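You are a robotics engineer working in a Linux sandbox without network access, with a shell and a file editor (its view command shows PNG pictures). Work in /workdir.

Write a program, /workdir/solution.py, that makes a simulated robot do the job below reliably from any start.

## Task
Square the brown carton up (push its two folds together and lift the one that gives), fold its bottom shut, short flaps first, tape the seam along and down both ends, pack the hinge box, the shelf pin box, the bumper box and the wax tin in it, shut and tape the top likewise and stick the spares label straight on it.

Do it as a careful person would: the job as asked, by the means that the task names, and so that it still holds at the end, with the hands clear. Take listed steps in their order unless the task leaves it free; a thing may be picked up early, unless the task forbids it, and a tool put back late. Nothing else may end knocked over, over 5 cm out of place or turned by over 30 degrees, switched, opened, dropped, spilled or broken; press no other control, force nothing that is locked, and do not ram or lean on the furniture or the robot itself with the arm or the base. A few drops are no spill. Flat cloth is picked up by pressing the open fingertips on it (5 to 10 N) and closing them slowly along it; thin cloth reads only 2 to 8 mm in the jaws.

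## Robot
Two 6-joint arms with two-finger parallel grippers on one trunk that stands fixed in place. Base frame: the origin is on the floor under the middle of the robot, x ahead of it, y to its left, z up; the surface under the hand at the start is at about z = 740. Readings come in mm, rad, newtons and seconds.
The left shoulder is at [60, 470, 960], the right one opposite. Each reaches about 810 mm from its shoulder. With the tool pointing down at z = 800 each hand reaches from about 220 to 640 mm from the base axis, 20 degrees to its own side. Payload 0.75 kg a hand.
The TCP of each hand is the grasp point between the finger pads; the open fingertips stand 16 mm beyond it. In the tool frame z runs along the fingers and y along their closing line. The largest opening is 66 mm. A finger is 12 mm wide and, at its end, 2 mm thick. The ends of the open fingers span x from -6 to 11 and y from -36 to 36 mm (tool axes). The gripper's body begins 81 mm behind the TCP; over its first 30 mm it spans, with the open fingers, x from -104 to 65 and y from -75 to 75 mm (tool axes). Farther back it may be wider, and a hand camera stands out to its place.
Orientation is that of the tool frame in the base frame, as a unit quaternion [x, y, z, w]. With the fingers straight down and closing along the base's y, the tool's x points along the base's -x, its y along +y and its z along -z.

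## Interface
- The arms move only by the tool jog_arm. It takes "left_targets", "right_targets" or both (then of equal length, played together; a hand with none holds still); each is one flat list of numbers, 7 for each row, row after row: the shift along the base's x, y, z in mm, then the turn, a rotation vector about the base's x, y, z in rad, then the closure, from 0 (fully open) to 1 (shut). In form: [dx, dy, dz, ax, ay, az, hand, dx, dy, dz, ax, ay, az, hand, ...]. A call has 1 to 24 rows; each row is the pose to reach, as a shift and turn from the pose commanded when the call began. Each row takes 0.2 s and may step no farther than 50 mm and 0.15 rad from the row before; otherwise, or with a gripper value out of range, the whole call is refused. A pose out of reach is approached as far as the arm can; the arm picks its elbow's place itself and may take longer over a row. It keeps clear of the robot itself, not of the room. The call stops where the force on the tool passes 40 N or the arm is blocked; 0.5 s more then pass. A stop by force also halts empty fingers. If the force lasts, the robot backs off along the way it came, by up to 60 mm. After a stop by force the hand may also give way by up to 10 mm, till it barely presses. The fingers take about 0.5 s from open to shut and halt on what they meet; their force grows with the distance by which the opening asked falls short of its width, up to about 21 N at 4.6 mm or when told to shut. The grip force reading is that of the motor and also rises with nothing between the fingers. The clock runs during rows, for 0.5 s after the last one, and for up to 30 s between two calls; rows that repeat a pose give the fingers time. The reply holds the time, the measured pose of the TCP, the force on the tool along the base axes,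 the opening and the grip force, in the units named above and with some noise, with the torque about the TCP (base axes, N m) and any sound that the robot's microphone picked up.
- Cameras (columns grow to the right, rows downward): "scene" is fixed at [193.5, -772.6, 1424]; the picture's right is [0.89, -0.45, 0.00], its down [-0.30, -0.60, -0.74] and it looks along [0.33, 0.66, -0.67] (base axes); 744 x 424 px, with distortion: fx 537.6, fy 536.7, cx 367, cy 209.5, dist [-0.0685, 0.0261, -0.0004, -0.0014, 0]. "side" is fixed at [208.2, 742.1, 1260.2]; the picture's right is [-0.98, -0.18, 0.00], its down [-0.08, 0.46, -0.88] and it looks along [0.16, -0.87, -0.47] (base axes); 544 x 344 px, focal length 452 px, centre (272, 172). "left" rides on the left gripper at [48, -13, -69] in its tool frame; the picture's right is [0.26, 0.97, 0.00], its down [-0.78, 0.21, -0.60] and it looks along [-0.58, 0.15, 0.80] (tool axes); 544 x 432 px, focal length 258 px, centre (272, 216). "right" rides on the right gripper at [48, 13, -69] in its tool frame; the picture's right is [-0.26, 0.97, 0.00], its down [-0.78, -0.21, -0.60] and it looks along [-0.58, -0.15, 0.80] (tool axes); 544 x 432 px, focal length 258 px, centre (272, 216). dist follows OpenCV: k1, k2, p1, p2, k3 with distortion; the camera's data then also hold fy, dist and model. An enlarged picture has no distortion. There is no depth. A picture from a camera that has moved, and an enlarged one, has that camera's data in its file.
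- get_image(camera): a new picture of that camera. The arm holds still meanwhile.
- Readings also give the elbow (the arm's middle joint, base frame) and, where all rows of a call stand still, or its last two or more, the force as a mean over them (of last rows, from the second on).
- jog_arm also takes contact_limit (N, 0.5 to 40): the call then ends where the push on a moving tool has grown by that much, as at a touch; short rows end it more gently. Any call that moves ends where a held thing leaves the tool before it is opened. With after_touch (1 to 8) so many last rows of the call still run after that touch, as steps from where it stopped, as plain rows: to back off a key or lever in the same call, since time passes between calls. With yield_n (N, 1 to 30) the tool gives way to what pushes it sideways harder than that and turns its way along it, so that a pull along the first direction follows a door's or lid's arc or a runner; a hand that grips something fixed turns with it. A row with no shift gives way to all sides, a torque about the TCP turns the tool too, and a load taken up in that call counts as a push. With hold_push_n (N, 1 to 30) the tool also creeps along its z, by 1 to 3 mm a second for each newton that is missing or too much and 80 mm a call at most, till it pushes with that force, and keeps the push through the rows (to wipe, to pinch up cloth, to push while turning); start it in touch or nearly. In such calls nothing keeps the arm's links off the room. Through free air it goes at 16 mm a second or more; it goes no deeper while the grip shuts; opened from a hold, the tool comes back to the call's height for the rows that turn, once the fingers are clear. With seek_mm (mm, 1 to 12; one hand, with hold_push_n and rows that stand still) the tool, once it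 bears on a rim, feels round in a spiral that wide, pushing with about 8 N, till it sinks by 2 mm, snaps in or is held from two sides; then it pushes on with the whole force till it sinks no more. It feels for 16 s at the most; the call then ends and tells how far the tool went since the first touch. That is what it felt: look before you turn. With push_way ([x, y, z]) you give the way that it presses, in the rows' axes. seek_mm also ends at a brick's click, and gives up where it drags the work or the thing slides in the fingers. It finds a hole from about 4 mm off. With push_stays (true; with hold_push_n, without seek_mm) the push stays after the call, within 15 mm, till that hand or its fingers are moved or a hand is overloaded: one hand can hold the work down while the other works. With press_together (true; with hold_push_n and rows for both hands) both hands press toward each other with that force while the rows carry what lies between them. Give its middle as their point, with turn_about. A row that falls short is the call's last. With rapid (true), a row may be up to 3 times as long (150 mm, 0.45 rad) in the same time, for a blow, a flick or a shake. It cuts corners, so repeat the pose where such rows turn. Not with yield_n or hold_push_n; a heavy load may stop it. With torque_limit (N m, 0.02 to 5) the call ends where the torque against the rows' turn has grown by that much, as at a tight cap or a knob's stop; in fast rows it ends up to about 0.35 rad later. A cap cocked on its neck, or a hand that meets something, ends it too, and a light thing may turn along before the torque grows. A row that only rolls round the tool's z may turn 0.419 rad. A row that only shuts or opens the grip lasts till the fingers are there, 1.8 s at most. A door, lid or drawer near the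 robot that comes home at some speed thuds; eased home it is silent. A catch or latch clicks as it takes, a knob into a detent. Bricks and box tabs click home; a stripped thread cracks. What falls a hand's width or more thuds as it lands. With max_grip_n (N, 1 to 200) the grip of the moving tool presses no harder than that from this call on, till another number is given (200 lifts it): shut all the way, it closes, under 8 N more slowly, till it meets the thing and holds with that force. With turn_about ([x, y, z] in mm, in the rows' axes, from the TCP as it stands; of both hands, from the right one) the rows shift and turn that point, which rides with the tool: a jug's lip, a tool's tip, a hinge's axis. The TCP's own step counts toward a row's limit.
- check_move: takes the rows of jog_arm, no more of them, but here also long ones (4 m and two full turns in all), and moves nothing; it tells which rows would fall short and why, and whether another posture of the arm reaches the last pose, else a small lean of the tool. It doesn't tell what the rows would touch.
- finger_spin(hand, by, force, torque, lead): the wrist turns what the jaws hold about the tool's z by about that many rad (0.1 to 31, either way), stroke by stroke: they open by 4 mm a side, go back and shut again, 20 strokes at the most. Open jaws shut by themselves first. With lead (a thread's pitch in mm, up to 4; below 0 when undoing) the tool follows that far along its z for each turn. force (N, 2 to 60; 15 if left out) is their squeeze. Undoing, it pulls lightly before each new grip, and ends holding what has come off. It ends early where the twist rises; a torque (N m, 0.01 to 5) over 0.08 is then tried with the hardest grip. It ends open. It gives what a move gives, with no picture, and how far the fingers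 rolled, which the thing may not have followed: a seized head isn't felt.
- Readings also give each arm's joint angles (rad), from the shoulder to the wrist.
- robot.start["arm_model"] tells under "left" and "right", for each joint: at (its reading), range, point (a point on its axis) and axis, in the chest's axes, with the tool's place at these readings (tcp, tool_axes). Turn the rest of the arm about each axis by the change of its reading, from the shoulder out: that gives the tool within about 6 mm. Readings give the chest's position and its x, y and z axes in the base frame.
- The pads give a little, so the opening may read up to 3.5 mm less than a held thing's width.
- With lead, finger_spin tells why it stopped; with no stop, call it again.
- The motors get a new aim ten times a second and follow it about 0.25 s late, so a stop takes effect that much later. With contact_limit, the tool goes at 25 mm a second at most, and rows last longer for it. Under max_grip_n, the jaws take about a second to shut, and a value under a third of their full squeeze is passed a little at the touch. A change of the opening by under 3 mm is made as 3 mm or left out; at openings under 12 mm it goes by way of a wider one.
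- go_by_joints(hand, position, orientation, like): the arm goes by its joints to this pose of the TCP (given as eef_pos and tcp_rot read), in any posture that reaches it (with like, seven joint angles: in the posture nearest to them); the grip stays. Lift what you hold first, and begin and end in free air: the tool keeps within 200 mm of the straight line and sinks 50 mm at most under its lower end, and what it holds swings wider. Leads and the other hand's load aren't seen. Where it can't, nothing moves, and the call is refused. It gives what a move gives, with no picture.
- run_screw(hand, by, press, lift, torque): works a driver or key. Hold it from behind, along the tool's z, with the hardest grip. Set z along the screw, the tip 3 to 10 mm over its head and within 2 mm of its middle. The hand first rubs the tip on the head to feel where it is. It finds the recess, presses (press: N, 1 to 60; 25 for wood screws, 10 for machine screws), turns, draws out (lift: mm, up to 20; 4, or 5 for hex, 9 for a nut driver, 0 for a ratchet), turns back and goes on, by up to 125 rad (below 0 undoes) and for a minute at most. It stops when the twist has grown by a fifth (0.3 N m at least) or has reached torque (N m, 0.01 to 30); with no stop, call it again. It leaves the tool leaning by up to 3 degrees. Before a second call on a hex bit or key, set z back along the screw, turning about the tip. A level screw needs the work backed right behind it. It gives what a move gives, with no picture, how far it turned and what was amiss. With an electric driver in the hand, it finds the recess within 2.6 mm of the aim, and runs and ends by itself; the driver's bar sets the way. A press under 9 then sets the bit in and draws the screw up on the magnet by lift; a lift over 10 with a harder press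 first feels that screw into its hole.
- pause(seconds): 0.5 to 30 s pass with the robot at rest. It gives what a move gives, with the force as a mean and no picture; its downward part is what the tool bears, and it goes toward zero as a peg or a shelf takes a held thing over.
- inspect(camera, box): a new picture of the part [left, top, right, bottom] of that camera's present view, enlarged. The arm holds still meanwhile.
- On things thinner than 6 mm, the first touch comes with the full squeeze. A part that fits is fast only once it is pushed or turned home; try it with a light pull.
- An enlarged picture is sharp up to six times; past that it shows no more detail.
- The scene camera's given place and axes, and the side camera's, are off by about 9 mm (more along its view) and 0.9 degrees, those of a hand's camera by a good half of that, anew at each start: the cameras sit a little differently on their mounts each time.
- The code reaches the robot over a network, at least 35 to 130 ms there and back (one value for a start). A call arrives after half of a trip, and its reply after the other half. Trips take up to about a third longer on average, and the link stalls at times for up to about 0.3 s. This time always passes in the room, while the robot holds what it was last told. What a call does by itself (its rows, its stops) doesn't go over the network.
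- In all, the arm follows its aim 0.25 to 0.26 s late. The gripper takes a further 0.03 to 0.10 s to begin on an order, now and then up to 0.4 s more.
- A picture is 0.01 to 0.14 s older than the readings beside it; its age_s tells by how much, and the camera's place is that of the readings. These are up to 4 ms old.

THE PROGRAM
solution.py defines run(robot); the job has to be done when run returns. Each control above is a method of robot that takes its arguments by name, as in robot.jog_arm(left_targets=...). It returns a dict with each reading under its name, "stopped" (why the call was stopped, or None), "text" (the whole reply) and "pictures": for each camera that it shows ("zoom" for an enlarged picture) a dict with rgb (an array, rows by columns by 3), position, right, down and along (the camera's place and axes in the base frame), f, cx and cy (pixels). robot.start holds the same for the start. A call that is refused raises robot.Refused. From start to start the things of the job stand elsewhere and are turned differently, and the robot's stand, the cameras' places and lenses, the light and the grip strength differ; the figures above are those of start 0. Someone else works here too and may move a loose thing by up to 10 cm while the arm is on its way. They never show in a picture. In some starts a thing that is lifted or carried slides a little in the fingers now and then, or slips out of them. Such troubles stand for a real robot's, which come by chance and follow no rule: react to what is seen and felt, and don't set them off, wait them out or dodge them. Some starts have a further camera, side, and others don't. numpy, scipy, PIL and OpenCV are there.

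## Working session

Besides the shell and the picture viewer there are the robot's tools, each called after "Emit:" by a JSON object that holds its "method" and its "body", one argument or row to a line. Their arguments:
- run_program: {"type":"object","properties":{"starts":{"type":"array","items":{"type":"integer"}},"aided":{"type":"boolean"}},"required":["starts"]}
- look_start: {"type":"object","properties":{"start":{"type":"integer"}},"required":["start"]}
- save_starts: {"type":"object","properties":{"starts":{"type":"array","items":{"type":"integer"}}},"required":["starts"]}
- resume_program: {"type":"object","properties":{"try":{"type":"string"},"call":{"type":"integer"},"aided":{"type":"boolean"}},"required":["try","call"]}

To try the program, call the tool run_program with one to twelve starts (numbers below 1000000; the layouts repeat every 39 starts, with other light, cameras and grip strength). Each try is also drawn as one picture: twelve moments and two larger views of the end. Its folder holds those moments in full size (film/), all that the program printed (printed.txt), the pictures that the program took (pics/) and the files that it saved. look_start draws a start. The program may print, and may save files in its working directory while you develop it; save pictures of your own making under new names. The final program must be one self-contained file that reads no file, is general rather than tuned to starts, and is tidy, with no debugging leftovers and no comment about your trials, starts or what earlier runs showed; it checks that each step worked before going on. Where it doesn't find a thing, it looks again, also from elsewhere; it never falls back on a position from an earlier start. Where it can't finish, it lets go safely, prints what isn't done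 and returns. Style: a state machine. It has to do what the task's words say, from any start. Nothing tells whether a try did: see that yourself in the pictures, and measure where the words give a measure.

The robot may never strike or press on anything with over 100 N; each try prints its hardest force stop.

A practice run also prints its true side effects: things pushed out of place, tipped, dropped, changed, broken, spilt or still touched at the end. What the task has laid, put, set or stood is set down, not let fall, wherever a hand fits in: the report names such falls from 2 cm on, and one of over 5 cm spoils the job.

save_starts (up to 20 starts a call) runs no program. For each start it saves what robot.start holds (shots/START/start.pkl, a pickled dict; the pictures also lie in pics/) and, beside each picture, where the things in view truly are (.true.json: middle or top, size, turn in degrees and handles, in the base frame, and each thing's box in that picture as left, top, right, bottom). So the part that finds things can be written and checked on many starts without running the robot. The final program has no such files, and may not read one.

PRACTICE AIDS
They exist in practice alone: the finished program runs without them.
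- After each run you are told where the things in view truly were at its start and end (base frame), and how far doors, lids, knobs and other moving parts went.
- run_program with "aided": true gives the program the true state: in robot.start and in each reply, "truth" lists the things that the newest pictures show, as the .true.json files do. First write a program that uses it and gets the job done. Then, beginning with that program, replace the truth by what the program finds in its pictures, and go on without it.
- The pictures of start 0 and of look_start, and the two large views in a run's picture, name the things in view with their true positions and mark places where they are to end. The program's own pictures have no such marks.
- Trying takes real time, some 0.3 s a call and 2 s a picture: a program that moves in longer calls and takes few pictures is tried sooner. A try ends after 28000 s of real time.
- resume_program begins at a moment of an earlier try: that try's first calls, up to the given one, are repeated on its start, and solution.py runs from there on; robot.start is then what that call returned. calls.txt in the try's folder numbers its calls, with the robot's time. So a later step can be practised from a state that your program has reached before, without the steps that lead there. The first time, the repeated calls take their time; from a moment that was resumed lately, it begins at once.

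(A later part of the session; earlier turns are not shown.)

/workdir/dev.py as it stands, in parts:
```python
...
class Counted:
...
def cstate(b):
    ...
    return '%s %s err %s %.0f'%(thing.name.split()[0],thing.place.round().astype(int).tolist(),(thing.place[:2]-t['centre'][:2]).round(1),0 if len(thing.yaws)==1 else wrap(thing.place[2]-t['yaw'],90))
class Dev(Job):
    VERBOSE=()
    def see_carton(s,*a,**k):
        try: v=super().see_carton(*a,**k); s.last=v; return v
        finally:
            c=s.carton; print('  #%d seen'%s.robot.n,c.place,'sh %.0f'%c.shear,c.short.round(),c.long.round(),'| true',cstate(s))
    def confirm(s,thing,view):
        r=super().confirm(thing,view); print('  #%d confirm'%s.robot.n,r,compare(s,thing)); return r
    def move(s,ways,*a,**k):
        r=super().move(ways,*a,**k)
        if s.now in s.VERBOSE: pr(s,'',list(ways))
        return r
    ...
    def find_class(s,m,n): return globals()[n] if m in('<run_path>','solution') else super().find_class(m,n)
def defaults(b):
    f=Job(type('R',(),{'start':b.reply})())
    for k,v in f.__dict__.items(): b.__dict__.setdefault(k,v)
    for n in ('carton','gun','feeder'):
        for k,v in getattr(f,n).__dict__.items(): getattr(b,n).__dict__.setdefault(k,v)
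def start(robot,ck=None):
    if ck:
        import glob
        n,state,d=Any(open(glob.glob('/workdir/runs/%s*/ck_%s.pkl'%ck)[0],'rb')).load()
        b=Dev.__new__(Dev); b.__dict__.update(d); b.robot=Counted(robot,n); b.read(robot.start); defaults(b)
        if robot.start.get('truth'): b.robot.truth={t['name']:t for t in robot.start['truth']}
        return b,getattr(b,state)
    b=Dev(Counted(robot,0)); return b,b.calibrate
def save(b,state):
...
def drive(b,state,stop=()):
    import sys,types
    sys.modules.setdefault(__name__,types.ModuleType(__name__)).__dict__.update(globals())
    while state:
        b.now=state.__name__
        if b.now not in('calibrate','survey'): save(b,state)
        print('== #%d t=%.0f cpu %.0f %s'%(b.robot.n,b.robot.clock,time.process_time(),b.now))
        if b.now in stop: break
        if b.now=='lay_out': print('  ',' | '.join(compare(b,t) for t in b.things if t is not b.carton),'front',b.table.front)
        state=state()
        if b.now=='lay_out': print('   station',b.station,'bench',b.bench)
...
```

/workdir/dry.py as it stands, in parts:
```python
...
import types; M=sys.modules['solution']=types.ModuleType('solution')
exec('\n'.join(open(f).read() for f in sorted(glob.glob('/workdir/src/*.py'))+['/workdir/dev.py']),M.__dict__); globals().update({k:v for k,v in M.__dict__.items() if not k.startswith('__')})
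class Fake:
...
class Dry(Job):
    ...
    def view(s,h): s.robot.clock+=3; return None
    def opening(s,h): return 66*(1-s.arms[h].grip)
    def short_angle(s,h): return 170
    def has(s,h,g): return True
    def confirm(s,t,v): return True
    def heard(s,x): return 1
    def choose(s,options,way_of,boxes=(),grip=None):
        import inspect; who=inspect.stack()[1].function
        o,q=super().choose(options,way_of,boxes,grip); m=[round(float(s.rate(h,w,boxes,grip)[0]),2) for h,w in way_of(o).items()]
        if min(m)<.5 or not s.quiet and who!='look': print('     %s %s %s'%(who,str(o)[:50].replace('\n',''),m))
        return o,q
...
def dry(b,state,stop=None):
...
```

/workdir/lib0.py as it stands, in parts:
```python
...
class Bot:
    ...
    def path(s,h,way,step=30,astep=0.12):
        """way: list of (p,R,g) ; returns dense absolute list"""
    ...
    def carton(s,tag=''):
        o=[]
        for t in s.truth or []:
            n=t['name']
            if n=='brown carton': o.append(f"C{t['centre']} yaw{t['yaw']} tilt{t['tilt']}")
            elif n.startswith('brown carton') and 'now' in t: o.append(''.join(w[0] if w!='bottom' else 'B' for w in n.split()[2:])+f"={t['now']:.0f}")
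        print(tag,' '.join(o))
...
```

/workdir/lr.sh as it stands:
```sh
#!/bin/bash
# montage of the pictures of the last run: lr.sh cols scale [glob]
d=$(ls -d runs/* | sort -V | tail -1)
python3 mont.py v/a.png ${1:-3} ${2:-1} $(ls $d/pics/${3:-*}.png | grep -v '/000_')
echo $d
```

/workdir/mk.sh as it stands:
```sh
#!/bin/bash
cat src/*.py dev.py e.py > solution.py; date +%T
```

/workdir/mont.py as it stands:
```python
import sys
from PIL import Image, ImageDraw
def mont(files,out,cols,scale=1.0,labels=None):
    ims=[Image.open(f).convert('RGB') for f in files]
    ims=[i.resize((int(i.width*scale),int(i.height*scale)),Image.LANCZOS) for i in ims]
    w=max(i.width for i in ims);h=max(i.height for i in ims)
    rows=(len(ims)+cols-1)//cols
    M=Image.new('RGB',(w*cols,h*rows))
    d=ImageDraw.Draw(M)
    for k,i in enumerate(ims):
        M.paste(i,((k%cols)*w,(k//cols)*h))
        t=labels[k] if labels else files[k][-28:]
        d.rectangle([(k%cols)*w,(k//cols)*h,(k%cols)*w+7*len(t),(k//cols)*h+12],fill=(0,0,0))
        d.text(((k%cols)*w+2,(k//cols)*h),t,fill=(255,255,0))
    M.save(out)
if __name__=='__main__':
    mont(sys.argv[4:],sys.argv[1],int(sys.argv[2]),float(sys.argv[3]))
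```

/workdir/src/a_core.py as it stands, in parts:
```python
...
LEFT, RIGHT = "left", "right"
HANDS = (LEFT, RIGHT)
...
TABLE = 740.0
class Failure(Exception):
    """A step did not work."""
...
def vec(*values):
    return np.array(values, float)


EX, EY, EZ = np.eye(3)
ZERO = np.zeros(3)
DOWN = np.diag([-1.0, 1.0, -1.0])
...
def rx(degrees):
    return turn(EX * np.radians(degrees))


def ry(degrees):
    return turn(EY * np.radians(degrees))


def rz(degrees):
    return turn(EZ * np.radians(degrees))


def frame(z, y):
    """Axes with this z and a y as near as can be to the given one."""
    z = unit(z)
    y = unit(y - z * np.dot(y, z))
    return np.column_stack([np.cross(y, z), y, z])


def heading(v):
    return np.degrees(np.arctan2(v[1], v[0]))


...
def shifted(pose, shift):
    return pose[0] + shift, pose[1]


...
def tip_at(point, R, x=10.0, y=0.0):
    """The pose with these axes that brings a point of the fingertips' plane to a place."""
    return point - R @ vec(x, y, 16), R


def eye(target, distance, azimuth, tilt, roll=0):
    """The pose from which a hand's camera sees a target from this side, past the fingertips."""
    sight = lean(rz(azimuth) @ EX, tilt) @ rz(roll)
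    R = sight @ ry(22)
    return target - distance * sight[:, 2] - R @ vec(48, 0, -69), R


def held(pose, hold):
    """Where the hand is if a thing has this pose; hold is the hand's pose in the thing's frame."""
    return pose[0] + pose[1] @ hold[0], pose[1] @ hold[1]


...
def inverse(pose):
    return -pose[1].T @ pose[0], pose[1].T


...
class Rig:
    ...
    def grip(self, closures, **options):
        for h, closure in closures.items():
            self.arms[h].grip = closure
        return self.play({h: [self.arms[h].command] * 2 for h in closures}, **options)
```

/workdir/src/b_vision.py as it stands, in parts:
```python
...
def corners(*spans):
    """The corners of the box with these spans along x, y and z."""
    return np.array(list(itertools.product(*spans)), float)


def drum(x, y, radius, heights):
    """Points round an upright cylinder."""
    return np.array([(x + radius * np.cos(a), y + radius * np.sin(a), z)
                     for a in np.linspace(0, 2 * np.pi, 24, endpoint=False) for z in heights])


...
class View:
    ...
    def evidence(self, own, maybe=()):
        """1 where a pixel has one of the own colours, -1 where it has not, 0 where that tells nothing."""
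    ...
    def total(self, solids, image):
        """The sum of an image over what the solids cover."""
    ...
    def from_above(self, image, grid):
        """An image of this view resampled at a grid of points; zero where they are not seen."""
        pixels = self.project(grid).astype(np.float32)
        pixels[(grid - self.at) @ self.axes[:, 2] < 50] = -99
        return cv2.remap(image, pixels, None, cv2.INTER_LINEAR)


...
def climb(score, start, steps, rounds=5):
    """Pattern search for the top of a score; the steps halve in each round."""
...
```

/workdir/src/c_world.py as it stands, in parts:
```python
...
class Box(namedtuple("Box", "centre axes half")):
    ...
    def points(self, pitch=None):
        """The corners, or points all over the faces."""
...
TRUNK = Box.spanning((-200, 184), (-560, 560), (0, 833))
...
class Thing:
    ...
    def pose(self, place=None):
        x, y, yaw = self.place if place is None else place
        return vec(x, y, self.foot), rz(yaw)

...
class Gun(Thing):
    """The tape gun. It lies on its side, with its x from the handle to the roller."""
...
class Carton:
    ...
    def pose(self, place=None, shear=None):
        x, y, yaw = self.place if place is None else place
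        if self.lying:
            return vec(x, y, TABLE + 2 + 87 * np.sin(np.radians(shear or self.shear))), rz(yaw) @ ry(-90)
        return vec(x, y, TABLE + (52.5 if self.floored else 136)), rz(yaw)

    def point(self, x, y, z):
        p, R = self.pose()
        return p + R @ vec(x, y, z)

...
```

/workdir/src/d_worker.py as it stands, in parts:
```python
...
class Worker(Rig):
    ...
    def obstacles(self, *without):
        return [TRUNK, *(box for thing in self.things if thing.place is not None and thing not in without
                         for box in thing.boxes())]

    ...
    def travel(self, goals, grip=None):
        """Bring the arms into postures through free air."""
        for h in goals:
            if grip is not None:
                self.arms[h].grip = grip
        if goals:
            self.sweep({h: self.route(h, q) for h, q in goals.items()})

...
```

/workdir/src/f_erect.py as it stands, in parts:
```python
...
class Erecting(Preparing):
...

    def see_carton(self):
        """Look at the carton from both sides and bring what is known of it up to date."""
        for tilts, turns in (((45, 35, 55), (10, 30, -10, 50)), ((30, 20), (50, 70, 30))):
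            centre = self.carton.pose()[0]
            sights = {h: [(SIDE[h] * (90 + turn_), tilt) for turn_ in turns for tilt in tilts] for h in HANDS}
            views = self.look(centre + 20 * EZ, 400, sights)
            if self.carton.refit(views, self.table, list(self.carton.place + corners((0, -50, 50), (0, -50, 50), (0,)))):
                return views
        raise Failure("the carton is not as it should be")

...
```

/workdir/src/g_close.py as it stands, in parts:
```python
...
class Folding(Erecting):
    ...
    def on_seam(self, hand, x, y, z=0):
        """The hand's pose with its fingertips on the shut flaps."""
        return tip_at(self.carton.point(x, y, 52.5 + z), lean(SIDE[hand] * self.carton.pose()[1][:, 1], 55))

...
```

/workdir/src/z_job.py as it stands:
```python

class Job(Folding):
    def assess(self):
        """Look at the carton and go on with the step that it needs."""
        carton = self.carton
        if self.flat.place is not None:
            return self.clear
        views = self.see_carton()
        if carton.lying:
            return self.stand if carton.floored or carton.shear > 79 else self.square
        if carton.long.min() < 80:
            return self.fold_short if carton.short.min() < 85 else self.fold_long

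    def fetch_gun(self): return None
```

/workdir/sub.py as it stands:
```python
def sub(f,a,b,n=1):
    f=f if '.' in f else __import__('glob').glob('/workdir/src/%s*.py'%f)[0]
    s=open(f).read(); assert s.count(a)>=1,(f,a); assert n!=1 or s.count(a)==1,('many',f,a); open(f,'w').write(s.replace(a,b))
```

```bash
cd /workdir && python3 - <<'E'
import sys; sys.path.insert(0,'/workdir')
from sub import sub
sub('g_','''        return tip_at(self.carton.point(0, 0, z) + x * side, R, np.interp(angle, (20, 60), (3, 10))), -cos * side - sin * EZ''',
'''        force = np.interp(angle, (0, 60, 90), (3, 4, 9)) * (-cos * side - sin * EZ)
        return tip_at(self.carton.point(0, 0, z) + x * side, R, np.interp(angle, (20, 60), (3, 10))), force''')
sub('g_','''its long flap to an angle, and the way that it pushes."""''','''its long flap to an angle, and the force that this takes."""''')
sub('g_','''{h: [3 * way for _, way in steps[h]] for h in HANDS})''','''{h: [force for _, force in steps[h]] for h in HANDS})''')
sub('g_','''        self.move({LEFT: [self.on_seam(LEFT, -25 * side, 40, 1.5)], RIGHT: [self.on_seam(RIGHT, 30 * side, -30)]}, 12,
                  {LEFT: -2 * EZ, RIGHT: -4 * EZ})
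        self.arms[LEFT].grip = 0
        self.move({LEFT: [self.on_seam(LEFT, 0, 50, 1.5)]}, 6, {LEFT: -EZ})
        self.move({LEFT: [self.on_seam(LEFT, 0, 55)]}, 6, {LEFT: -8 * EZ})''','''        self.move({LEFT: [self.on_seam(LEFT, -28 * side, 40)], RIGHT: [self.on_seam(RIGHT, 28 * side, -30)]}, 12,
                  {LEFT: -8 * EZ, RIGHT: -10 * EZ})
        self.arms[LEFT].grip = 0
        self.move({LEFT: [self.on_seam(LEFT, 0, 50)]}, 10, {LEFT: -7 * EZ})
        self.move({LEFT: [self.on_seam(LEFT, 0, 55)]}, 6, {LEFT: -18 * EZ})''')
sub('c_','''    HANDLE = corners((-149, -27), (-28, -9), (15, 44))
    ROLL = (37.5, 9)
''','''    HANDLE = corners((-149, -27), (-28, -9), (15, 44))
    ROLL = (37.5, 9)
    GRIP, ROLLER, NOSE = vec(-52, -18, 26), vec(141.5, -50.5, 29), vec(153.5, -50.5, 0)
''')
sub('c_','''                         range(-40, 61, 10), ((260, 660), (-780, -280)))
''','''                         range(-40, 61, 10), ((260, 660), (-780, -280)))
        self.home = None
        self.hold = None  # while it is held: where the jaws are on it, and how far it has swung down in them

    def hand(self, hold=None):
        """The pose of the holding hand in the gun's frame."""
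        *point, swing = self.hold if hold is None else hold
        return vec(*point), ry(-swing) @ rz(180) @ DOWN

    def refit_hold(self, view):
        """Take over how the gun sits in the jaws from the holding hand's view; False if it is not there."""
        handle, both = view.evidence(("red",), ("dark",)), view.evidence(("red", "tape"), ("dark", "card"))
        roll = drum(*self.ROLL, 54, (5, 53))

        def shape(hold):
            p, R = held(view.arm.pose(view.q), inverse(self.hand(hold)))
            return [p + points @ R.T for points in (self.HANDLE, roll)]

        def score(hold):
            return view.total(shape(hold)[:1], handle) + view.total(shape(hold), both)

        starts = [(*self.hold[:3], swing) for swing in (self.hold[3], 20, 40, 60)]
        hold = climb(score, max(starts, key=score), (4, 1, 4, 4), 6)[0]
        if view.total(shape(hold)[:1], handle) < 0.6 * view.total(shape(hold)[:1], np.abs(handle)) + 500:
            return False
        self.hold = hold
        return True
''')
E
cat > src/h_tape.py <<'E'


# --------------------------------------------------------------------- taping

class Taping(Folding):
    """The states that lay the tape. A strip runs up the right wall and past the middle of the seam."""

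    def hold_seam(self):
        """Set the left hand astride the seam."""
        way = [self.on_seam(LEFT, 0, 85, 70), self.on_seam(LEFT, 0, 55, 8), self.on_seam(LEFT, 0, 55)]
        self.travel(self.choose([0], lambda _: {LEFT: way})[1], 0)
        self.place({LEFT: way[1]}, 3)
        self.move({LEFT: way[2:]}, 4, {LEFT: [ZERO, -18 * EZ]})
        return self.fetch_gun

    def gun_swung(self, place, pitch, hold, lift=0):
        """The hand's pose as the gun is tipped up on its nose at a place."""
        nose = held(self.gun.pose(place), (Gun.NOSE, np.eye(3)))
        return held(held(shifted(nose, lift * EZ), (-ry(pitch) @ Gun.NOSE, ry(pitch))), self.gun.hand((*hold[:3], pitch)))

    def fetch_gun(self):
        """Take the gun by its handle. Its nose stays down as it is lifted, so it swings in the jaws."""
        gun, arm = self.gun, self.arms[RIGHT]
        self.see_carton([RIGHT])
        if self.carton.long.min() < 82:
            raise Failure("the long flaps are not held down")

        def way(twist):
            poses = [self.gun_swung(gun.place, pitch, Gun.GRIP) for pitch in (0, 12, 25, 37, 50)]
            poses = [shifted(poses[0], 150 * EZ), shifted(poses[0], 45 * EZ), *poses, shifted(poses[-1], 60 * EZ)]
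            return {RIGHT: [(p, rz(twist) @ R) for p, R in poses]}

        for _ in range(3):
            twist, postures = self.choose((0, 4, -4, 8, -8), way, self.obstacles(gun), 0.1)
            self.travel(postures, 0.1)
            if self.confirm(gun, self.view(RIGHT)):
                break
        else:
            raise Failure("the tape gun does not stay in its place")
        if gun.home is None or np.linalg.norm((gun.place - gun.home)[:2]) > 30:
            gun.home = gun.place
        high, above, grasp, *up = way(twist)[RIGHT]
        self.place({RIGHT: above})
        self.place({RIGHT: grasp}, 2, 1, step=15)
        self.grip({RIGHT: 1})
        if not 16 < self.opening(RIGHT) < 27:
            self.grip({RIGHT: 0})
            self.move({RIGHT: [high]})
            return self.again("the tape gun is not in the grip", self.fetch_gun)
        gun.place, gun.hold, arm.load = None, vec(*Gun.GRIP, 50), 3 * EZ
        self.move({RIGHT: up}, 18)
        return self.lay_tape

    def check_gun(self):
        """Bring up to date how the gun sits in the jaws."""
        if not (16 < self.opening(RIGHT) < 27 and self.gun.refit_hold(self.view(RIGHT))):
            raise Failure("the tape gun has left the grip")
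        p, R = self.gun.hand()
        self.arms[RIGHT].carried = (np.vstack([box.points(35) for box in self.gun.bulk[1:]]) - p) @ R

    def roller_at(self, y, z, slant=None):
        """The hand's pose with the roller at y and so high over the flaps; at the wall the gun lies as level as the table allows."""
        roller = self.carton.point(0, y, 52.5 + z)
        if slant is None:
            slant = min(78, 60.2 + np.degrees(np.arcsin(np.clip((roller[2] - TABLE - 55) / 120, -1, 1))))
        R = self.carton.pose()[1] @ rx(slant) @ np.column_stack([-EZ, -EY, -EX])
        return held((roller - R @ Gun.ROLLER, R), self.gun.hand())

    def press_tape(self, spots, way, forces):
        """Roll to and fro, harder each time, till tape is heard to come off; returns the force that did it."""
        for force in forces:
            self.move({RIGHT: spots}, 4, {RIGHT: force * way})
            if self.heard("rip"):
                return force
        return None

    def lay_tape(self):
        at, toward = self.roller_at, self.carton.pose()[1][:, 1]
        self.check_gun()
        way = [at(-215, 30, 45), at(-175, -52), at(-134, -52), at(-134, -10), at(-112, 28, 15), at(20, 9, 15)]
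        self.travel(self.choose([0], lambda _: {RIGHT: way}, [TRUNK])[1])
        self.move({LEFT: [self.on_seam(LEFT, 0, 55)]}, 6, {LEFT: -3 * toward - 25 * EZ})
        self.check_gun()
        self.move({RIGHT: [at(-175, -52)]}, 20)
        self.place({RIGHT: at(-148, -55)})
        force = self.press_tape([at(-134, -55), at(-134, -46)], toward, (4, 6, 8, 10, 12))
        if force:
            self.move({RIGHT: [at(-134, z) for z in (-34, -22, -8)]}, 6, {RIGHT: force * toward})
        self.move({RIGHT: [at(-150, -5), at(-140, 28, 45), at(-112, 28, 15)]}, 15)
        self.check_gun()
        force = self.press_tape([at(-116, 9, 15), at(-106, 9, 15)], -EZ, range(1, 9))
        if force:
            self.move({RIGHT: [at(26, 9, 15)]}, 8, {RIGHT: 2 * toward - (force + 4) * EZ})
        self.move({RIGHT: [shifted(self.pose(RIGHT), 30 * EZ), at(-20, 140, 15), at(-200, 100, 15)]}, 22)
        return self.return_gun

    def return_gun(self):
        """Set the gun's nose down, and lay it over on its side where it was."""
        gun, arm = self.gun, self.arms[RIGHT]
        self.check_gun()

        def way(twist):
            place, swing = gun.home + vec(0, 0, twist), gun.hold[3]
            return {RIGHT: [self.gun_swung(place, swing, gun.hold, 70),
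                            *(self.gun_swung(place, k * swing, gun.hold) for k in (1, 0.75, 0.5, 0.25, 0))]}

        twist, postures = self.choose((0, 4, -4, 8, -8), way, [TRUNK])
        self.travel(postures)
        self.check_gun()
        self.move({RIGHT: way(twist)[RIGHT][1:]}, 15, free=False)
        gun.place, gun.hold, arm.load, arm.carried = gun.home + vec(0, 0, twist), None, ZERO, arm.carried[:0]
        self.move({RIGHT: [arm.aim]}, free=False)
        self.grip({RIGHT: 0.2})
        self.move({RIGHT: [shifted(arm.aim, 150 * EZ)]})
        self.confirm(gun, self.view(RIGHT))
        self.move({LEFT: [self.on_seam(LEFT, 0, 57, 20), self.on_seam(LEFT, 0, 120, 90)]}, 15)
        return self.assess
E
python3 - <<'E'
import sys; sys.path.insert(0,'/workdir')
from sub import sub
sub('f_','''    def see_carton(self):''','''    def see_carton(self, hands=HANDS):''')
sub('f_','''for turn_ in turns for tilt in tilts] for h in HANDS}''','''for turn_ in turns for tilt in tilts] for h in hands}''')
sub('z_','''class Job(Folding):''','''class Job(Taping):''')
sub('z_','''
    def fetch_gun(self): return None
''','')
sub('/workdir/dry.py',"    def has(s","    def check_gun(s):\n        s.arms[RIGHT].grip=2/3; Gun.refit_hold=lambda *a:True; super().check_gun()\n    def grip(s,c,**k): super().grip({h:2/3 if s.now=='fetch_gun' and v==1 else v for h,v in c.items()},**k)\n    def has(s")
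sub('/workdir/dev.py',"    def move(s,ways","""    def check_gun(s):
        v=s.view; s.view=lambda h:(s.kept.append(v(h)) or s.kept[-1]); s.kept=[]
        try: super().check_gun()
        finally:
            del s.view; t=s.robot.truth.get('red tape gun')
            if t and s.kept:
                p,R=held(s.pose(RIGHT),inverse(s.gun.hand())); print('  #%d hold'%s.robot.n,s.gun.hold,'centre err',p+R@vec(0,0,29)-t['centre'],'tilt %.0f/%.0f yaw %.0f/%.0f'%(np.degrees(np.arccos(R[2,2])),t['tilt'],heading(R[:,0]),t['yaw']))
                pickle.dump((s.kept[-1],t,s.gun.hold),open('gun_%d.pkl'%s.robot.n,'wb'))
            s.kept=[]
    def move(s,ways""")
E
python3 dry.py 0,1,7,9,17,31 -q | grep -v square
cat > e.py <<'E'
def run(robot):
    Dev.VERBOSE=('lay_tape','fold_long','return_gun')
    b,s=start(robot,('088_start0',89))
    drive(b,s)
E
./mk.sh; cat runs/088_start0/calls.txt | sed -n '86,92p' | cut -c1-100
```

```text
===== 0
     flat [ 463. -180.    0.] move [0. 0. 0.] station [ 383. -150.]
===== 1
     flat [ 361. -284.   -0.] move [0. 0. 0.] station [ 350. -150.]
===== 7
     flat [ 399. -187.    9.] move [0. 0. 0.] station [ 379. -150.]
===== 9
     flat [ 371. -140.   -2.] move [0. 0. 0.] station [ 350. -150.]
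===== 17
     flat [ 387. -220.  -23.] move [0. 0. 0.] station [ 350. -150.]
===== 31
     flat [ 485. -316.   -3.] move [-75.  30.   0.] station [ 350. -150.]
11:02:01
86 179.6 s jog_arm
87 181.3 s jog_arm
88 181.4 s get_image
89 181.5 s get_image
90 184.3 s jog_arm
91 185.5 s jog_arm
92 186.4 s jog_arm
```

Emit:
{"method": "resume_program", "body": {
  "try": "088_start0",
  "call": 89,
  "aided": true
}}

```text
start 0: the program ran to its end; ended at 279 s after 50 calls; force stops 0; side effects: none; picture: runs/089_start0/film.png
truly, at the start (base frame, mm): brown carton middle [460.0, -98.0, 742.0], turned -90.0 degrees; hinge box middle [367.0, 90.0, 760.0], turned -70.0 degrees; brown carton inside top [415.0, -98.0, 828.0], turned -90.0 degrees; shelf pin box middle [328.0, 222.0, 755.0], turned 138.0 degrees; bumper box middle [453.0, 215.0, 752.0], turned 140.0 degrees; wax tin middle [465.0, 92.0, 757.0], turned -99.0 degrees; spares label middle [605.0, 142.0, 815.0], turned -90.0 degrees; brown carton back bottom flap middle [366.0, -268.0, 752.0], turned to 0.0 degrees (shut 90.0, open 0.0); brown carton front bottom flap middle [366.0, -98.0, 742.0], turned to 0.0 degrees (shut 90.0, open 0.0); brown carton back wall middle [460.0, -268.0, 752.0], turned to 178.0 degrees (shut 90.0, open 0.0); brown carton left bottom flap middle [370.0, -63.0, 749.0], turned to 0.0 degrees (shut 90.0, open 0.0); brown carton right bottom flap middle [370.0, -303.0, 745.0], turned to -0.0 degrees (shut 90.0, open 0.0); brown carton left wall middle [460.0, -63.0, 749.0], turned to 2.0 degrees (shut 90.0, open 0.0); brown carton right wall middle [460.0, -303.0, 745.0], turned to 2.0 degrees (shut 90.0, open 0.0); brown carton back top flap middle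 [554.0, -268.0, 752.0], turned to 0.0 degrees (shut 90.0, open 0.0); brown carton front top flap middle [554.0, -98.0, 742.0], turned to 0.0 degrees (shut 90.0, open 0.0)
truly, at the end (base frame, mm): brown carton middle [288.0, -156.0, 876.0], turned -88.0 degrees; hinge box middle [400.0, 152.0, 760.0], turned 149.0 degrees; brown carton inside top [374.0, -153.0, 921.0], turned -88.0 degrees; shelf pin box middle [328.0, 222.0, 755.0], turned 138.0 degrees; bumper box middle [453.0, 215.0, 752.0], turned 140.0 degrees; wax tin middle [489.0, 286.0, 757.0], turned -99.0 degrees; spares label middle [605.0, 142.0, 815.0], turned -90.0 degrees; brown carton left bottom flap middle [373.0, -71.0, 921.0], turned to 93.3 degrees (shut 90.0, open 0.0); brown carton right bottom flap middle [375.0, -228.0, 921.0], turned to 93.2 degrees (shut 90.0, open 0.0); brown carton left wall middle [370.0, -28.0, 876.0], turned to 92.1 degrees (shut 90.0, open 0.0); brown carton right wall middle [379.0, -271.0, 876.0], turned to 92.1 degrees (shut 90.0, open 0.0); brown carton front bottom flap middle [331.0, -154.0, 927.0], turned to 90.3 degrees (shut 90.0, open 0.0); brown carton back bottom flap middle [418.0, -145.0, 927.0], turned to 90.3 degrees (shut 90.0, open 0.0); brown carton back wall middle [461.0, -143.0, 876.0], turned to 87.9 degrees (shut 90.0, open 0.0); brown carton left top flap middle [370.0, -28.0, 787.0], turned to 0.0 degrees (shut 90.0, open 0.0); brown carton right top flap middle [379.0, -271.0, 787.0], turned to -0.0 degrees (shut 90.0, open 0.0)
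truly, parts that move: brown carton back bottom flap turns from 90 (shut) to 0 (open) degrees: 0 at the start, -1.1 to 90.4 on the way, 90.3 at the end; brown carton front bottom flap turns from 90 (shut) to 0 (open) degrees: 0 at the start, -1.3 to 90.4 on the way, 90.3 at the end; brown carton back wall turns from 90 (shut) to 0 (open) degrees: 178 at the start, 87.9 to 178 on the way, 87.9 at the end; brown carton left bottom flap turns from 90 (shut) to 0 (open) degrees: 0 at the start, 0 to 153.4 on the way, 93.3 at the end; brown carton right bottom flap turns from 90 (shut) to 0 (open) degrees: -0 at the start, -0 to 152.9 on the way, 93.2 at the end; brown carton left wall turns from 90 (shut) to 0 (open) degrees: 2 at the start, 2 to 92.1 on the way, 92.1 at the end; brown carton right wall turns from 90 (shut) to 0 (open) degrees: 2 at the start, 2 to 92.1 on the way, 92.1 at the end; brown carton back top flap turns from 90 (shut) to 0 (open) degrees: 0 at the start, 0 to 3.3 on the way, 2.8 at the end
0 btf=3 fBf=90 lBf=93 lw=92 rBf=93 
  #99  r[414, -288, 1057] F[0, 1, -5] c[378, -157, 876] y1.4 bBf=90 btf=3 fBf=90 lBf=93 lw=92 rBf=93 
== #99 t=197 cpu 0 fetch_gun
  #101 seen [ 381.5 -155.5    2.5] sh 94 [90. 90.] [90. 90.] | true c[378, -157, 876] y1.4 bBf=90 btf=3 fBf=90 lBf=93 lw=92 rBf=93
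  #104 confirm True tape [479, -525, 11] err [5.4 4. ] 1
== #111 t=219 cpu 1 lay_tape
  #112 hold [-57.1 -17.7  13.9  51. ] centre err [9.2 4.4 3.4] tilt 52/50 yaw 11/11
  #115  l[370, -94, 946] F[-3, 4, 11] c[378, -157, 876] y1.4 bBf=90 fBf=90 lBf=93 lw=92 rBf=93 
  #116 hold [-57.9 -17.1  12.6  49.2] centre err [3.8 0.7 2.8] tilt 88/88 yaw 96/96
  #117  r[415, -532, 887] F[-2, 2, -1] c[378, -157, 876] y1.4 bBf=90 fBf=90 lBf=93 lw=92 rBf=93 
  #118  r[413, -505, 882] F[2, -3, -9] c[378, -157, 876] y1.4 bBf=90 fBf=90 lBf=93 lw=92 rBf=93 
  #119  r[412, -491, 891] F[3, -8, -10] c[378, -156, 876] y1.6 bBf=90 fBf=90 lBf=93 lw=92 rBf=93 
  #120 heard: rip
  #120  r[412, -486, 892] F[4, -7, -10] c[377, -150, 876] y1.9 bBf=90 fBf=90 lBf=93 lw=92 rBf=93 
  #121 heard: rip
  #121  r[412, -485, 928] F[4, -7, -9] c[377, -150, 876] y1.9 bBf=90 fBf=90 lBf=93 lw=92 rBf=93 
  #122  r[406, -351, 1140] F[-4, -2, -7] c[377, -150, 876] y1.9 bBf=90 fBf=90 lBf=93 lw=92 rBf=93 
  #123 hold [-54.9 -18.1  10.1  51.2] centre err [1.8 2.3 5. ] tilt 92/89 yaw 86/98
  #124 heard: rip
  #124  r[412, -347, 1126] F[-1, -4, 1] c[377, -150, 876] y1.9 bBf=90 fBf=90 lBf=93 lw=92 rBf=93 
  #125 heard: rip, rip
  #125  r[411, -219, 1128] F[0, -9, 3] c[374, -150, 876] y2.1 bBf=90 fBf=90 lBf=93 lw=92 rBf=93 
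  #126 heard: snap
  #126  r[414, -436, 1211] F[4, 0, 0] c[374, -150, 876] y2.1 bBf=90 fBf=90 lBf=93 lw=92 rBf=93 
== #126 t=253 cpu 2 return_gun
  #127 hold [-56.4 -18.3  11.1  49.2] centre err [5.5 1.6 3.5] tilt 88/85 yaw 99/112
  #129 hold [-56.4 -17.4  13.1  50.2] centre err [9.8 3.8 4.8] tilt 51/49 yaw 11/11
  #130  r[433, -552, 764] F[-4, 2, 21] c[374, -150, 876] y2.1 bBf=90 fBf=90 lBf=93 lw=92 rBf=93 
  #131  r[433, -552, 764] F[-3, 2, 22] c[374, -150, 876] y2.1 bBf=90 fBf=90 lBf=93 lw=92 rBf=93 
  #133  r[430, -554, 906] F[1, 0, -4] c[374, -150, 876] y2.1 bBf=90 fBf=90 lBf=93 lw=92 rBf=93 
  #134 confirm True tape [479, -522, 12] err [5.4 4.5] 1
  #135  l[376, -28, 1037] F[6, -6, 0] c[374, -150, 876] y2.1 bBf=90 fBf=90 lBf=93 lw=92 rBf=93 
== #135 t=271 cpu 2 assess
  #139 seen [ 377.5 -147.5    3.2] sh 92 [90. 90.] [90. 88.] | true c[374, -150, 876] y2.1 bBf=90 fBf=90 lBf=93 lw=92 rBf=93
```

```bash
cd /workdir && head -c 1500 runs/089_start0/printed.txt; ./lr.sh 4 0.9
```

```text
== #89 t=0 cpu 0 fold_long
  #91  l[272, -140, 1009] F[0, -1, 3] r[493, -159, 1006] F[11, 4, 1] c[380, -151, 876] y0.2 lBf=93 lw=89 rBf=93 
  #92  l[271, -139, 1008] F[2, -8, -1] r[492, -159, 1012] F[2, 0, -1] c[380, -151, 876] y0.2 lBf=93 lw=89 rBf=93 
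  #93  l[270, -140, 1011] F[2, -8, -1] c[380, -151, 876] y0.2 lBf=93 lw=89 rBf=93 
  #94  l[322, -145, 1001] F[-10, 6, 2] r[432, -162, 997] F[12, 0, 2] c[376, -156, 876] y1.7 bBf=42 fBf=34 lBf=93 lw=92 rBf=93 
  #95  l[354, -142, 952] F[-1, -1, 6] r[410, -158, 950] F[1, -1, 7] c[376, -157, 876] y1.4 bBf=87 fBf=84 lBf=93 lw=92 rBf=93 
  #96  l[352, -99, 947] F[2, -4, 3] r[409, -187, 946] F[5, 2, 3] c[376, -157, 876] y1.4 bBf=90 fBf=90 lBf=93 lw=92 rBf=93 
  #97  l[379, -90, 953] F[-5, 4, 5] c[379, -157, 876] y1.4 bBf=90 btf=3 fBf=83 lBf=93 lw=92 rBf=93 
  #98  l[380, -84, 946] F[3, -4, 7] c[378, -157, 876] y1.4 bBf=90 btf=3 fBf=90 lBf=93 lw=92 rBf=93 
  #99  r[414, -288, 1057] F[0, 1, -5] c[378, -157, 876] y1.4 bBf=90 btf=3 fBf=90 lBf=93 lw=92 rBf=93 
== #99 t=197 cpu 0 fetch_gun
  #101 seen [ 381.5 -155.5    2.5] sh 94 [90. 90.] [90. 90.] | true c[378, -157, 876] y1.4 bBf=90 btf=3 fBf=90 lBf=93 lw=92 rBf=93
  #104 confirm True tape [479, -525, 11] err [5.4 4. ] 1
== #111 t=219 cpu 1 lay_tape
  #112 hold [-57.1 -17.7  13.9  51. ] centre err [9.2 4.4 3.4] tilt 52/50 yaw 11/11
  #115  l[370, -94, 946] F[-3, 4, 11] c[378, -157, 876] y1.4 bBf=90 fBf=90 lBf=93 lw=92 rBf=93 
  #116 hold [-57.9 -17.1  12.6  49.2] centre err [3.8 0.7 2runs/089_start0
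```

View /workdir/v/a.png

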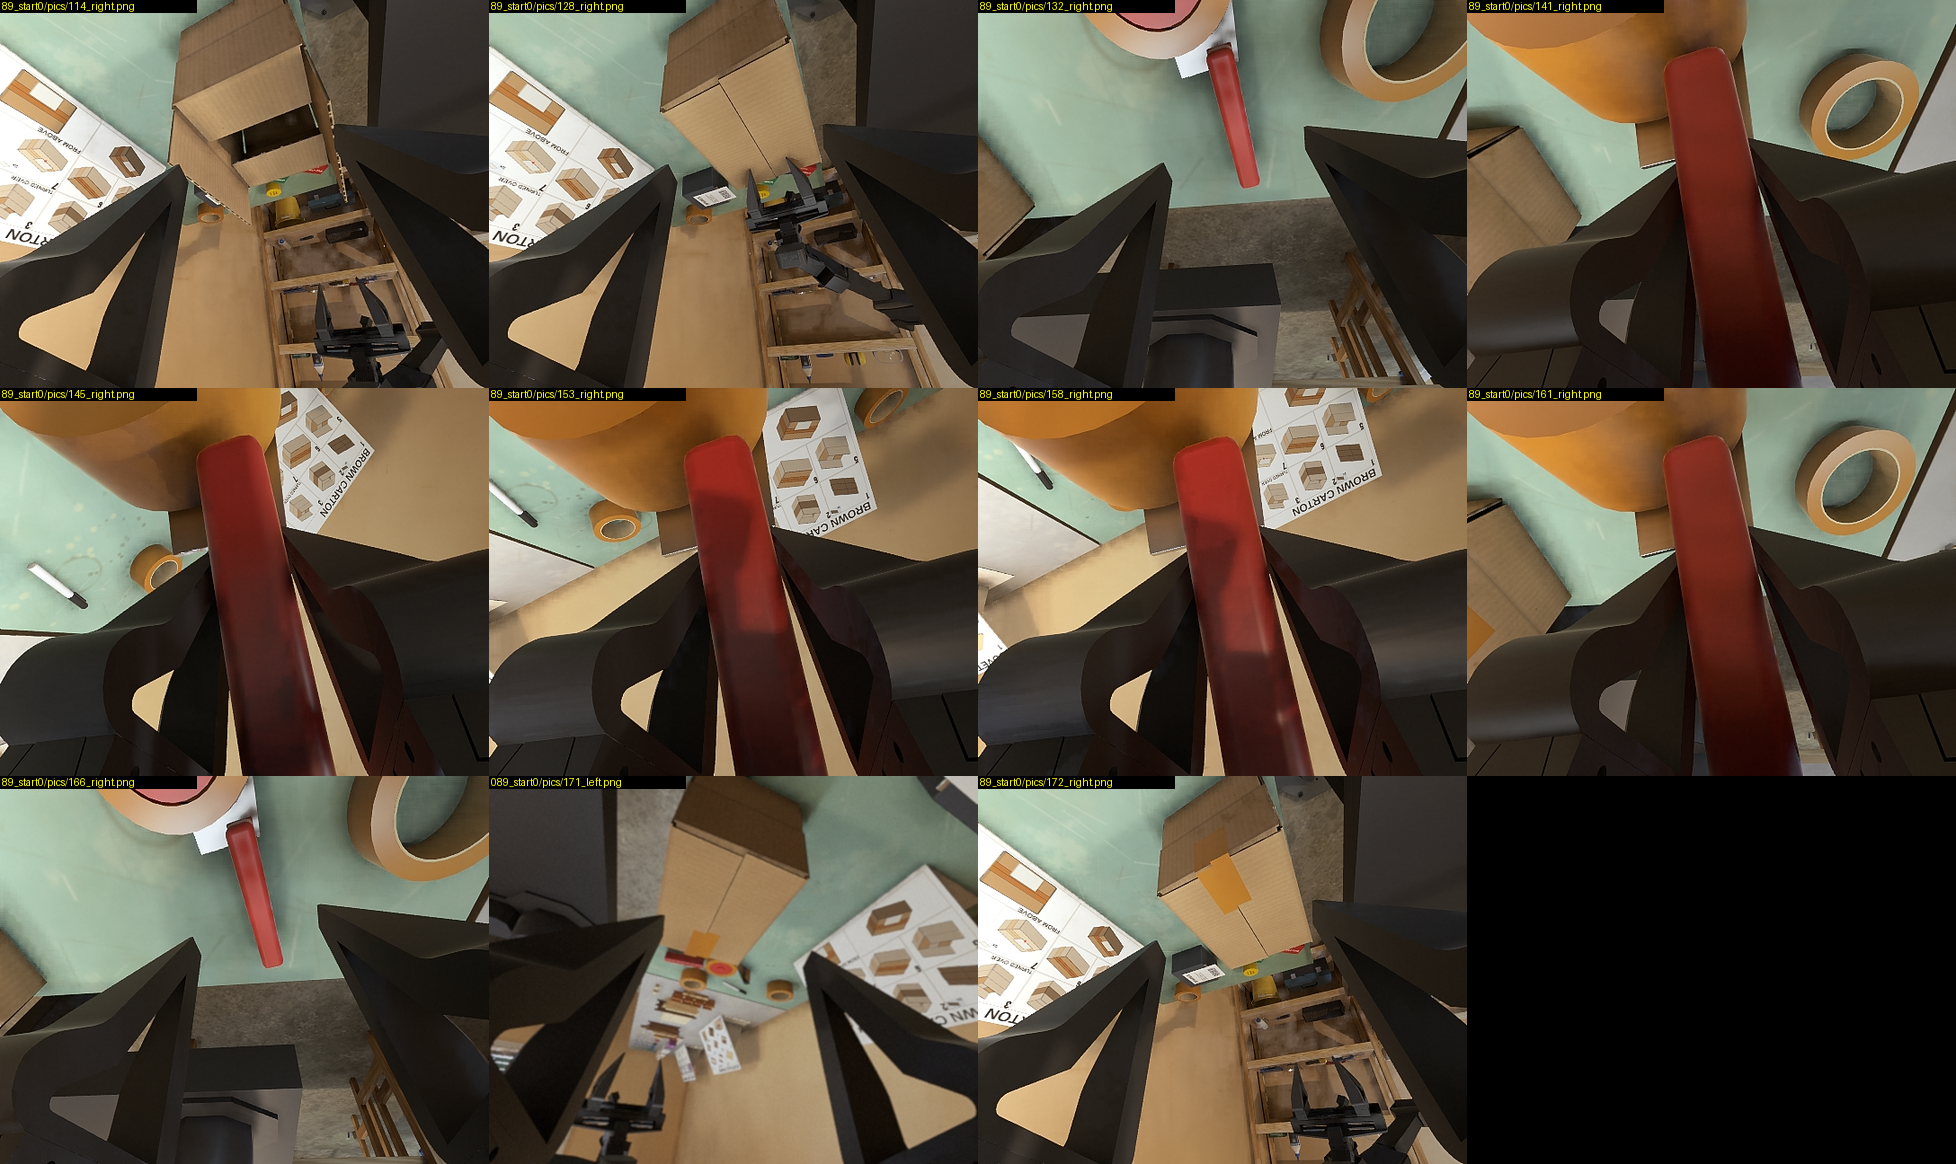

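```bash
cd /workdir && python3 - <<'E'
import sys; sys.path.insert(0,'/workdir')
from sub import sub
sub('/workdir/dev.py',"        try: v=super().see_carton(*a,**k); s.last=v; return v","        try: v=super().see_carton(*a,**k); s.last=v; unfold(s,v); return v")
sub('/workdir/dev.py',"class Dev(Job):","""def unfold(b,views):
    "the right wall, top and left wall of a shut carton, rectified from each view"
    c=b.carton
    if c.lying or c.long.min()<75: return
    S=np.arange(-230,230.); X=np.arange(-95,95.); p,R=c.pose()
    g=np.dstack(np.broadcast_arrays(X[:,None],np.clip(S,-123.8,123.8)[None],52.5-np.maximum(abs(S)-123.8,0)[None]))
    im=np.vstack([v.from_above(v.rgb,p+g@R.T) for v in views]); im[:5,10::20]=255
    cv2.imwrite('top_%d.png'%b.robot.n,im[...,::-1]); pickle.dump((views,c),open('top_%d.pkl'%b.robot.n,'wb'))
class Dev(Job):""")
E
cat > e.py <<'E'
def run(robot):
    b,s=start(robot,('089_start0',111)); b.now='x'
    at,toward=b.roller_at,b.carton.pose()[1][:,1]
    def p(tag):
        P,R=held(b.pose(RIGHT),inverse(b.gun.hand())); c,Y=b.carton.pose(); t=b.robot.truth['red tape gun']
        print('  #%d'%b.robot.n,tag,'roller',(P+R@Gun.ROLLER-c)@Y-52.5*EZ,b.force(RIGHT).round(),'err',P+R@vec(0,0,29)-t['centre'],b.opening(RIGHT),b.pose(LEFT)[0].round(),b.force(LEFT).round(),cstate(b)[:24])
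    b.check_gun()
    way = [at(-215, 30, 45), at(-175, -52), at(-134, -52), at(-134, -10), at(-112, 28, 15), at(20, 9, 15)]
    b.travel(b.choose([0], lambda _: {RIGHT: way}, [TRUNK])[1])
    b.move({LEFT: [b.on_seam(LEFT, 0, 55)]}, 6, {LEFT: -3 * toward - 25 * EZ})
    b.check_gun()
    b.move({RIGHT:[at(-112,28,15)]}); b.check_gun(); p('over')
    for z in (16,13,11,9,7):
        b.move({RIGHT:[at(-116,z,15),at(-106,z,15)]},4,{RIGHT:-1*EZ}); p(z)
        if b.heard('rip'): break
    for y in range(-86,40,20):
        b.move({RIGHT:[at(y,z,15)]},8,{RIGHT:2*toward-5*EZ}); p(y)
    b.move({RIGHT: [shifted(b.pose(RIGHT), 30 * EZ), at(-20, 140, 15), at(-200, 100, 15)]}, 22)
    b.return_gun(); b.see_carton()
E
./mk.sh
```

```text
11:06:56
```

Emit:
{"method": "resume_program", "body": {
  "try": "089_start0",
  "call": 111,
  "aided": true
}}

```text
start 0: the program crashed; ended at 219 s after 1 calls; force stops 0; side effects: spares back bottom is still touched; spares front bottom is still touched; spares gun is still touched; picture: runs/090_start0/film.png
truly, at the start (base frame, mm): brown carton middle [460.0, -98.0, 742.0], turned -90.0 degrees; hinge box middle [367.0, 90.0, 760.0], turned -70.0 degrees; brown carton inside top [415.0, -98.0, 828.0], turned -90.0 degrees; shelf pin box middle [328.0, 222.0, 755.0], turned 138.0 degrees; bumper box middle [453.0, 215.0, 752.0], turned 140.0 degrees; wax tin middle [465.0, 92.0, 757.0], turned -99.0 degrees; spares label middle [605.0, 142.0, 815.0], turned -90.0 degrees; brown carton back bottom flap middle [366.0, -268.0, 752.0], turned to 0.0 degrees (shut 90.0, open 0.0); brown carton front bottom flap middle [366.0, -98.0, 742.0], turned to 0.0 degrees (shut 90.0, open 0.0); brown carton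 back wall middle [460.0, -268.0, 752.0], turned to 178.0 degrees (shut 90.0, open 0.0); brown carton left bottom flap middle [370.0, -63.0, 749.0], turned to 0.0 degrees (shut 90.0, open 0.0); brown carton right bottom flap middle [370.0, -303.0, 745.0], turned to -0.0 degrees (shut 90.0, open 0.0); brown carton left wall middle [460.0, -63.0, 749.0], turned to 2.0 degrees (shut 90.0, open 0.0); brown carton right wall middle [460.0, -303.0, 745.0], turned to 2.0 degrees (shut 90.0, open 0.0); brown carton back top flap middle [554.0, -268.0, 752.0], turned to 0.0 degrees (shut 90.0, open 0.0); brown carton front top flap middle [554.0, -98.0, 742.0], turned to 0.0 degrees (shut 90.0, open 0.0)
truly, at the end (base frame, mm): brown carton middle [291.0, -162.0, 876.0], turned -89.0 degrees; hinge box middle [400.0, 152.0, 760.0], turned 149.0 degrees; brown carton inside top [378.0, -160.0, 921.0], turned -89.0 degrees; shelf pin box middle [328.0, 222.0, 755.0], turned 138.0 degrees; bumper box middle [453.0, 215.0, 752.0], turned 140.0 degrees; wax tin middle [489.0, 286.0, 757.0], turned -99.0 degrees; spares label middle [605.0, 142.0, 815.0], turned -90.0 degrees; brown carton left bottom flap middle [377.0, -78.0, 921.0], turned to 93.4 degrees (shut 90.0, open 0.0); brown carton back bottom flap middle [421.0, -153.0, 927.0], turned to 90.3 degrees (shut 90.0, open 0.0); brown carton left wall middle [375.0, -35.0, 876.0], turned to 92.0 degrees (shut 90.0, open 0.0); red tape gun middle [555.0, -512.0, 930.0], turned 11.0 degrees; brown carton front bottom flap middle [334.0, -161.0, 927.0], turned to 89.7 degrees (shut 90.0, open 0.0); brown carton back wall middle [464.0, -152.0, 876.0], turned to 88.0 degrees (shut 90.0, open 0.0); brown carton right bottom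 flap middle [378.0, -236.0, 921.0], turned to 93.2 degrees (shut 90.0, open 0.0); brown carton left top flap middle [375.0, -35.0, 787.0], turned to 0.0 degrees (shut 90.0, open 0.0); brown carton back top flap middle [462.0, -152.0, 783.0], turned to 2.8 degrees (shut 90.0, open 0.0)
truly, parts that move: brown carton back bottom flap turns from 90 (shut) to 0 (open) degrees: 0 at the start, -1.1 to 90.4 on the way, 90.3 at the end; brown carton front bottom flap turns from 90 (shut) to 0 (open) degrees: 0 at the start, -1.3 to 89.9 on the way, 89.7 at the end; brown carton back wall turns from 90 (shut) to 0 (open) degrees: 178 at the start, 88 to 178 on the way, 88 at the end; brown carton left bottom flap turns from 90 (shut) to 0 (open) degrees: 0 at the start, 0 to 93.4 on the way, 93.4 at the end; brown carton right bottom flap turns from 90 (shut) to 0 (open) degrees: -0 at the start, -0 to 93.2 on the way, 93.2 at the end; brown carton left wall turns from 90 (shut) to 0 (open) degrees: 2 at the start, 2 to 92 on the way, 92 at the end; brown carton right wall turns from 90 (shut) to 0 (open) degrees: 2 at the start, 2 to 92 on the way, 92 at the end; brown carton back top flap turns from 90 (shut) to 0 (open) degrees: 0 at the start, 0 to 3.3 on the way, 2.8 at the end
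  #112 hold [-57.  -17.6  13.   52. ] centre err [9.2 4.4 3.2] tilt 53/50 yaw 11/11
Traceback (most recent call last):
  File "solution.py", line 1779, in run
    b.check_gun()
    ~~~~~~~~~~~^^
  File "solution.py", line 1729, in check_gun
    pickle.dump((s.kept[-1],t,s.gun.hold),open('gun_%d.pkl'%s.robot.n,'wb'))
    ~~~~~~~~~~~^^^^^^^^^^^^^^^^^^^^^^^^^^^^^^^^^^^^^^^^^^^^^^^^^^^^^^^^^^^^^
_pickle.PicklingError: Can't pickle <class '<run_path>.View'>: import of module '<run_path>' failed
```

```bash
cd /workdir && python3 - <<'E'
import sys; sys.path.insert(0,'/workdir')
from sub import sub
sub('/workdir/dev.py',"""    import sys,types
    sys.modules.setdefault(__name__,types.ModuleType(__name__)).__dict__.update(globals())
""","")
sub('/workdir/dev.py',"def defaults(b):\n","def defaults(b):\n    register()\n")
sub('/workdir/dev.py',"def defaults(b):\n","def register():\n    import sys,types\n    sys.modules.setdefault(__name__,types.ModuleType(__name__)).__dict__.update(globals())\ndef defaults(b):\n")
sub('/workdir/dev.py',"    b=Dev(Counted(robot,0)); return","    register(); b=Dev(Counted(robot,0)); return")
E
./mk.sh
```

```text
11:08:36
```

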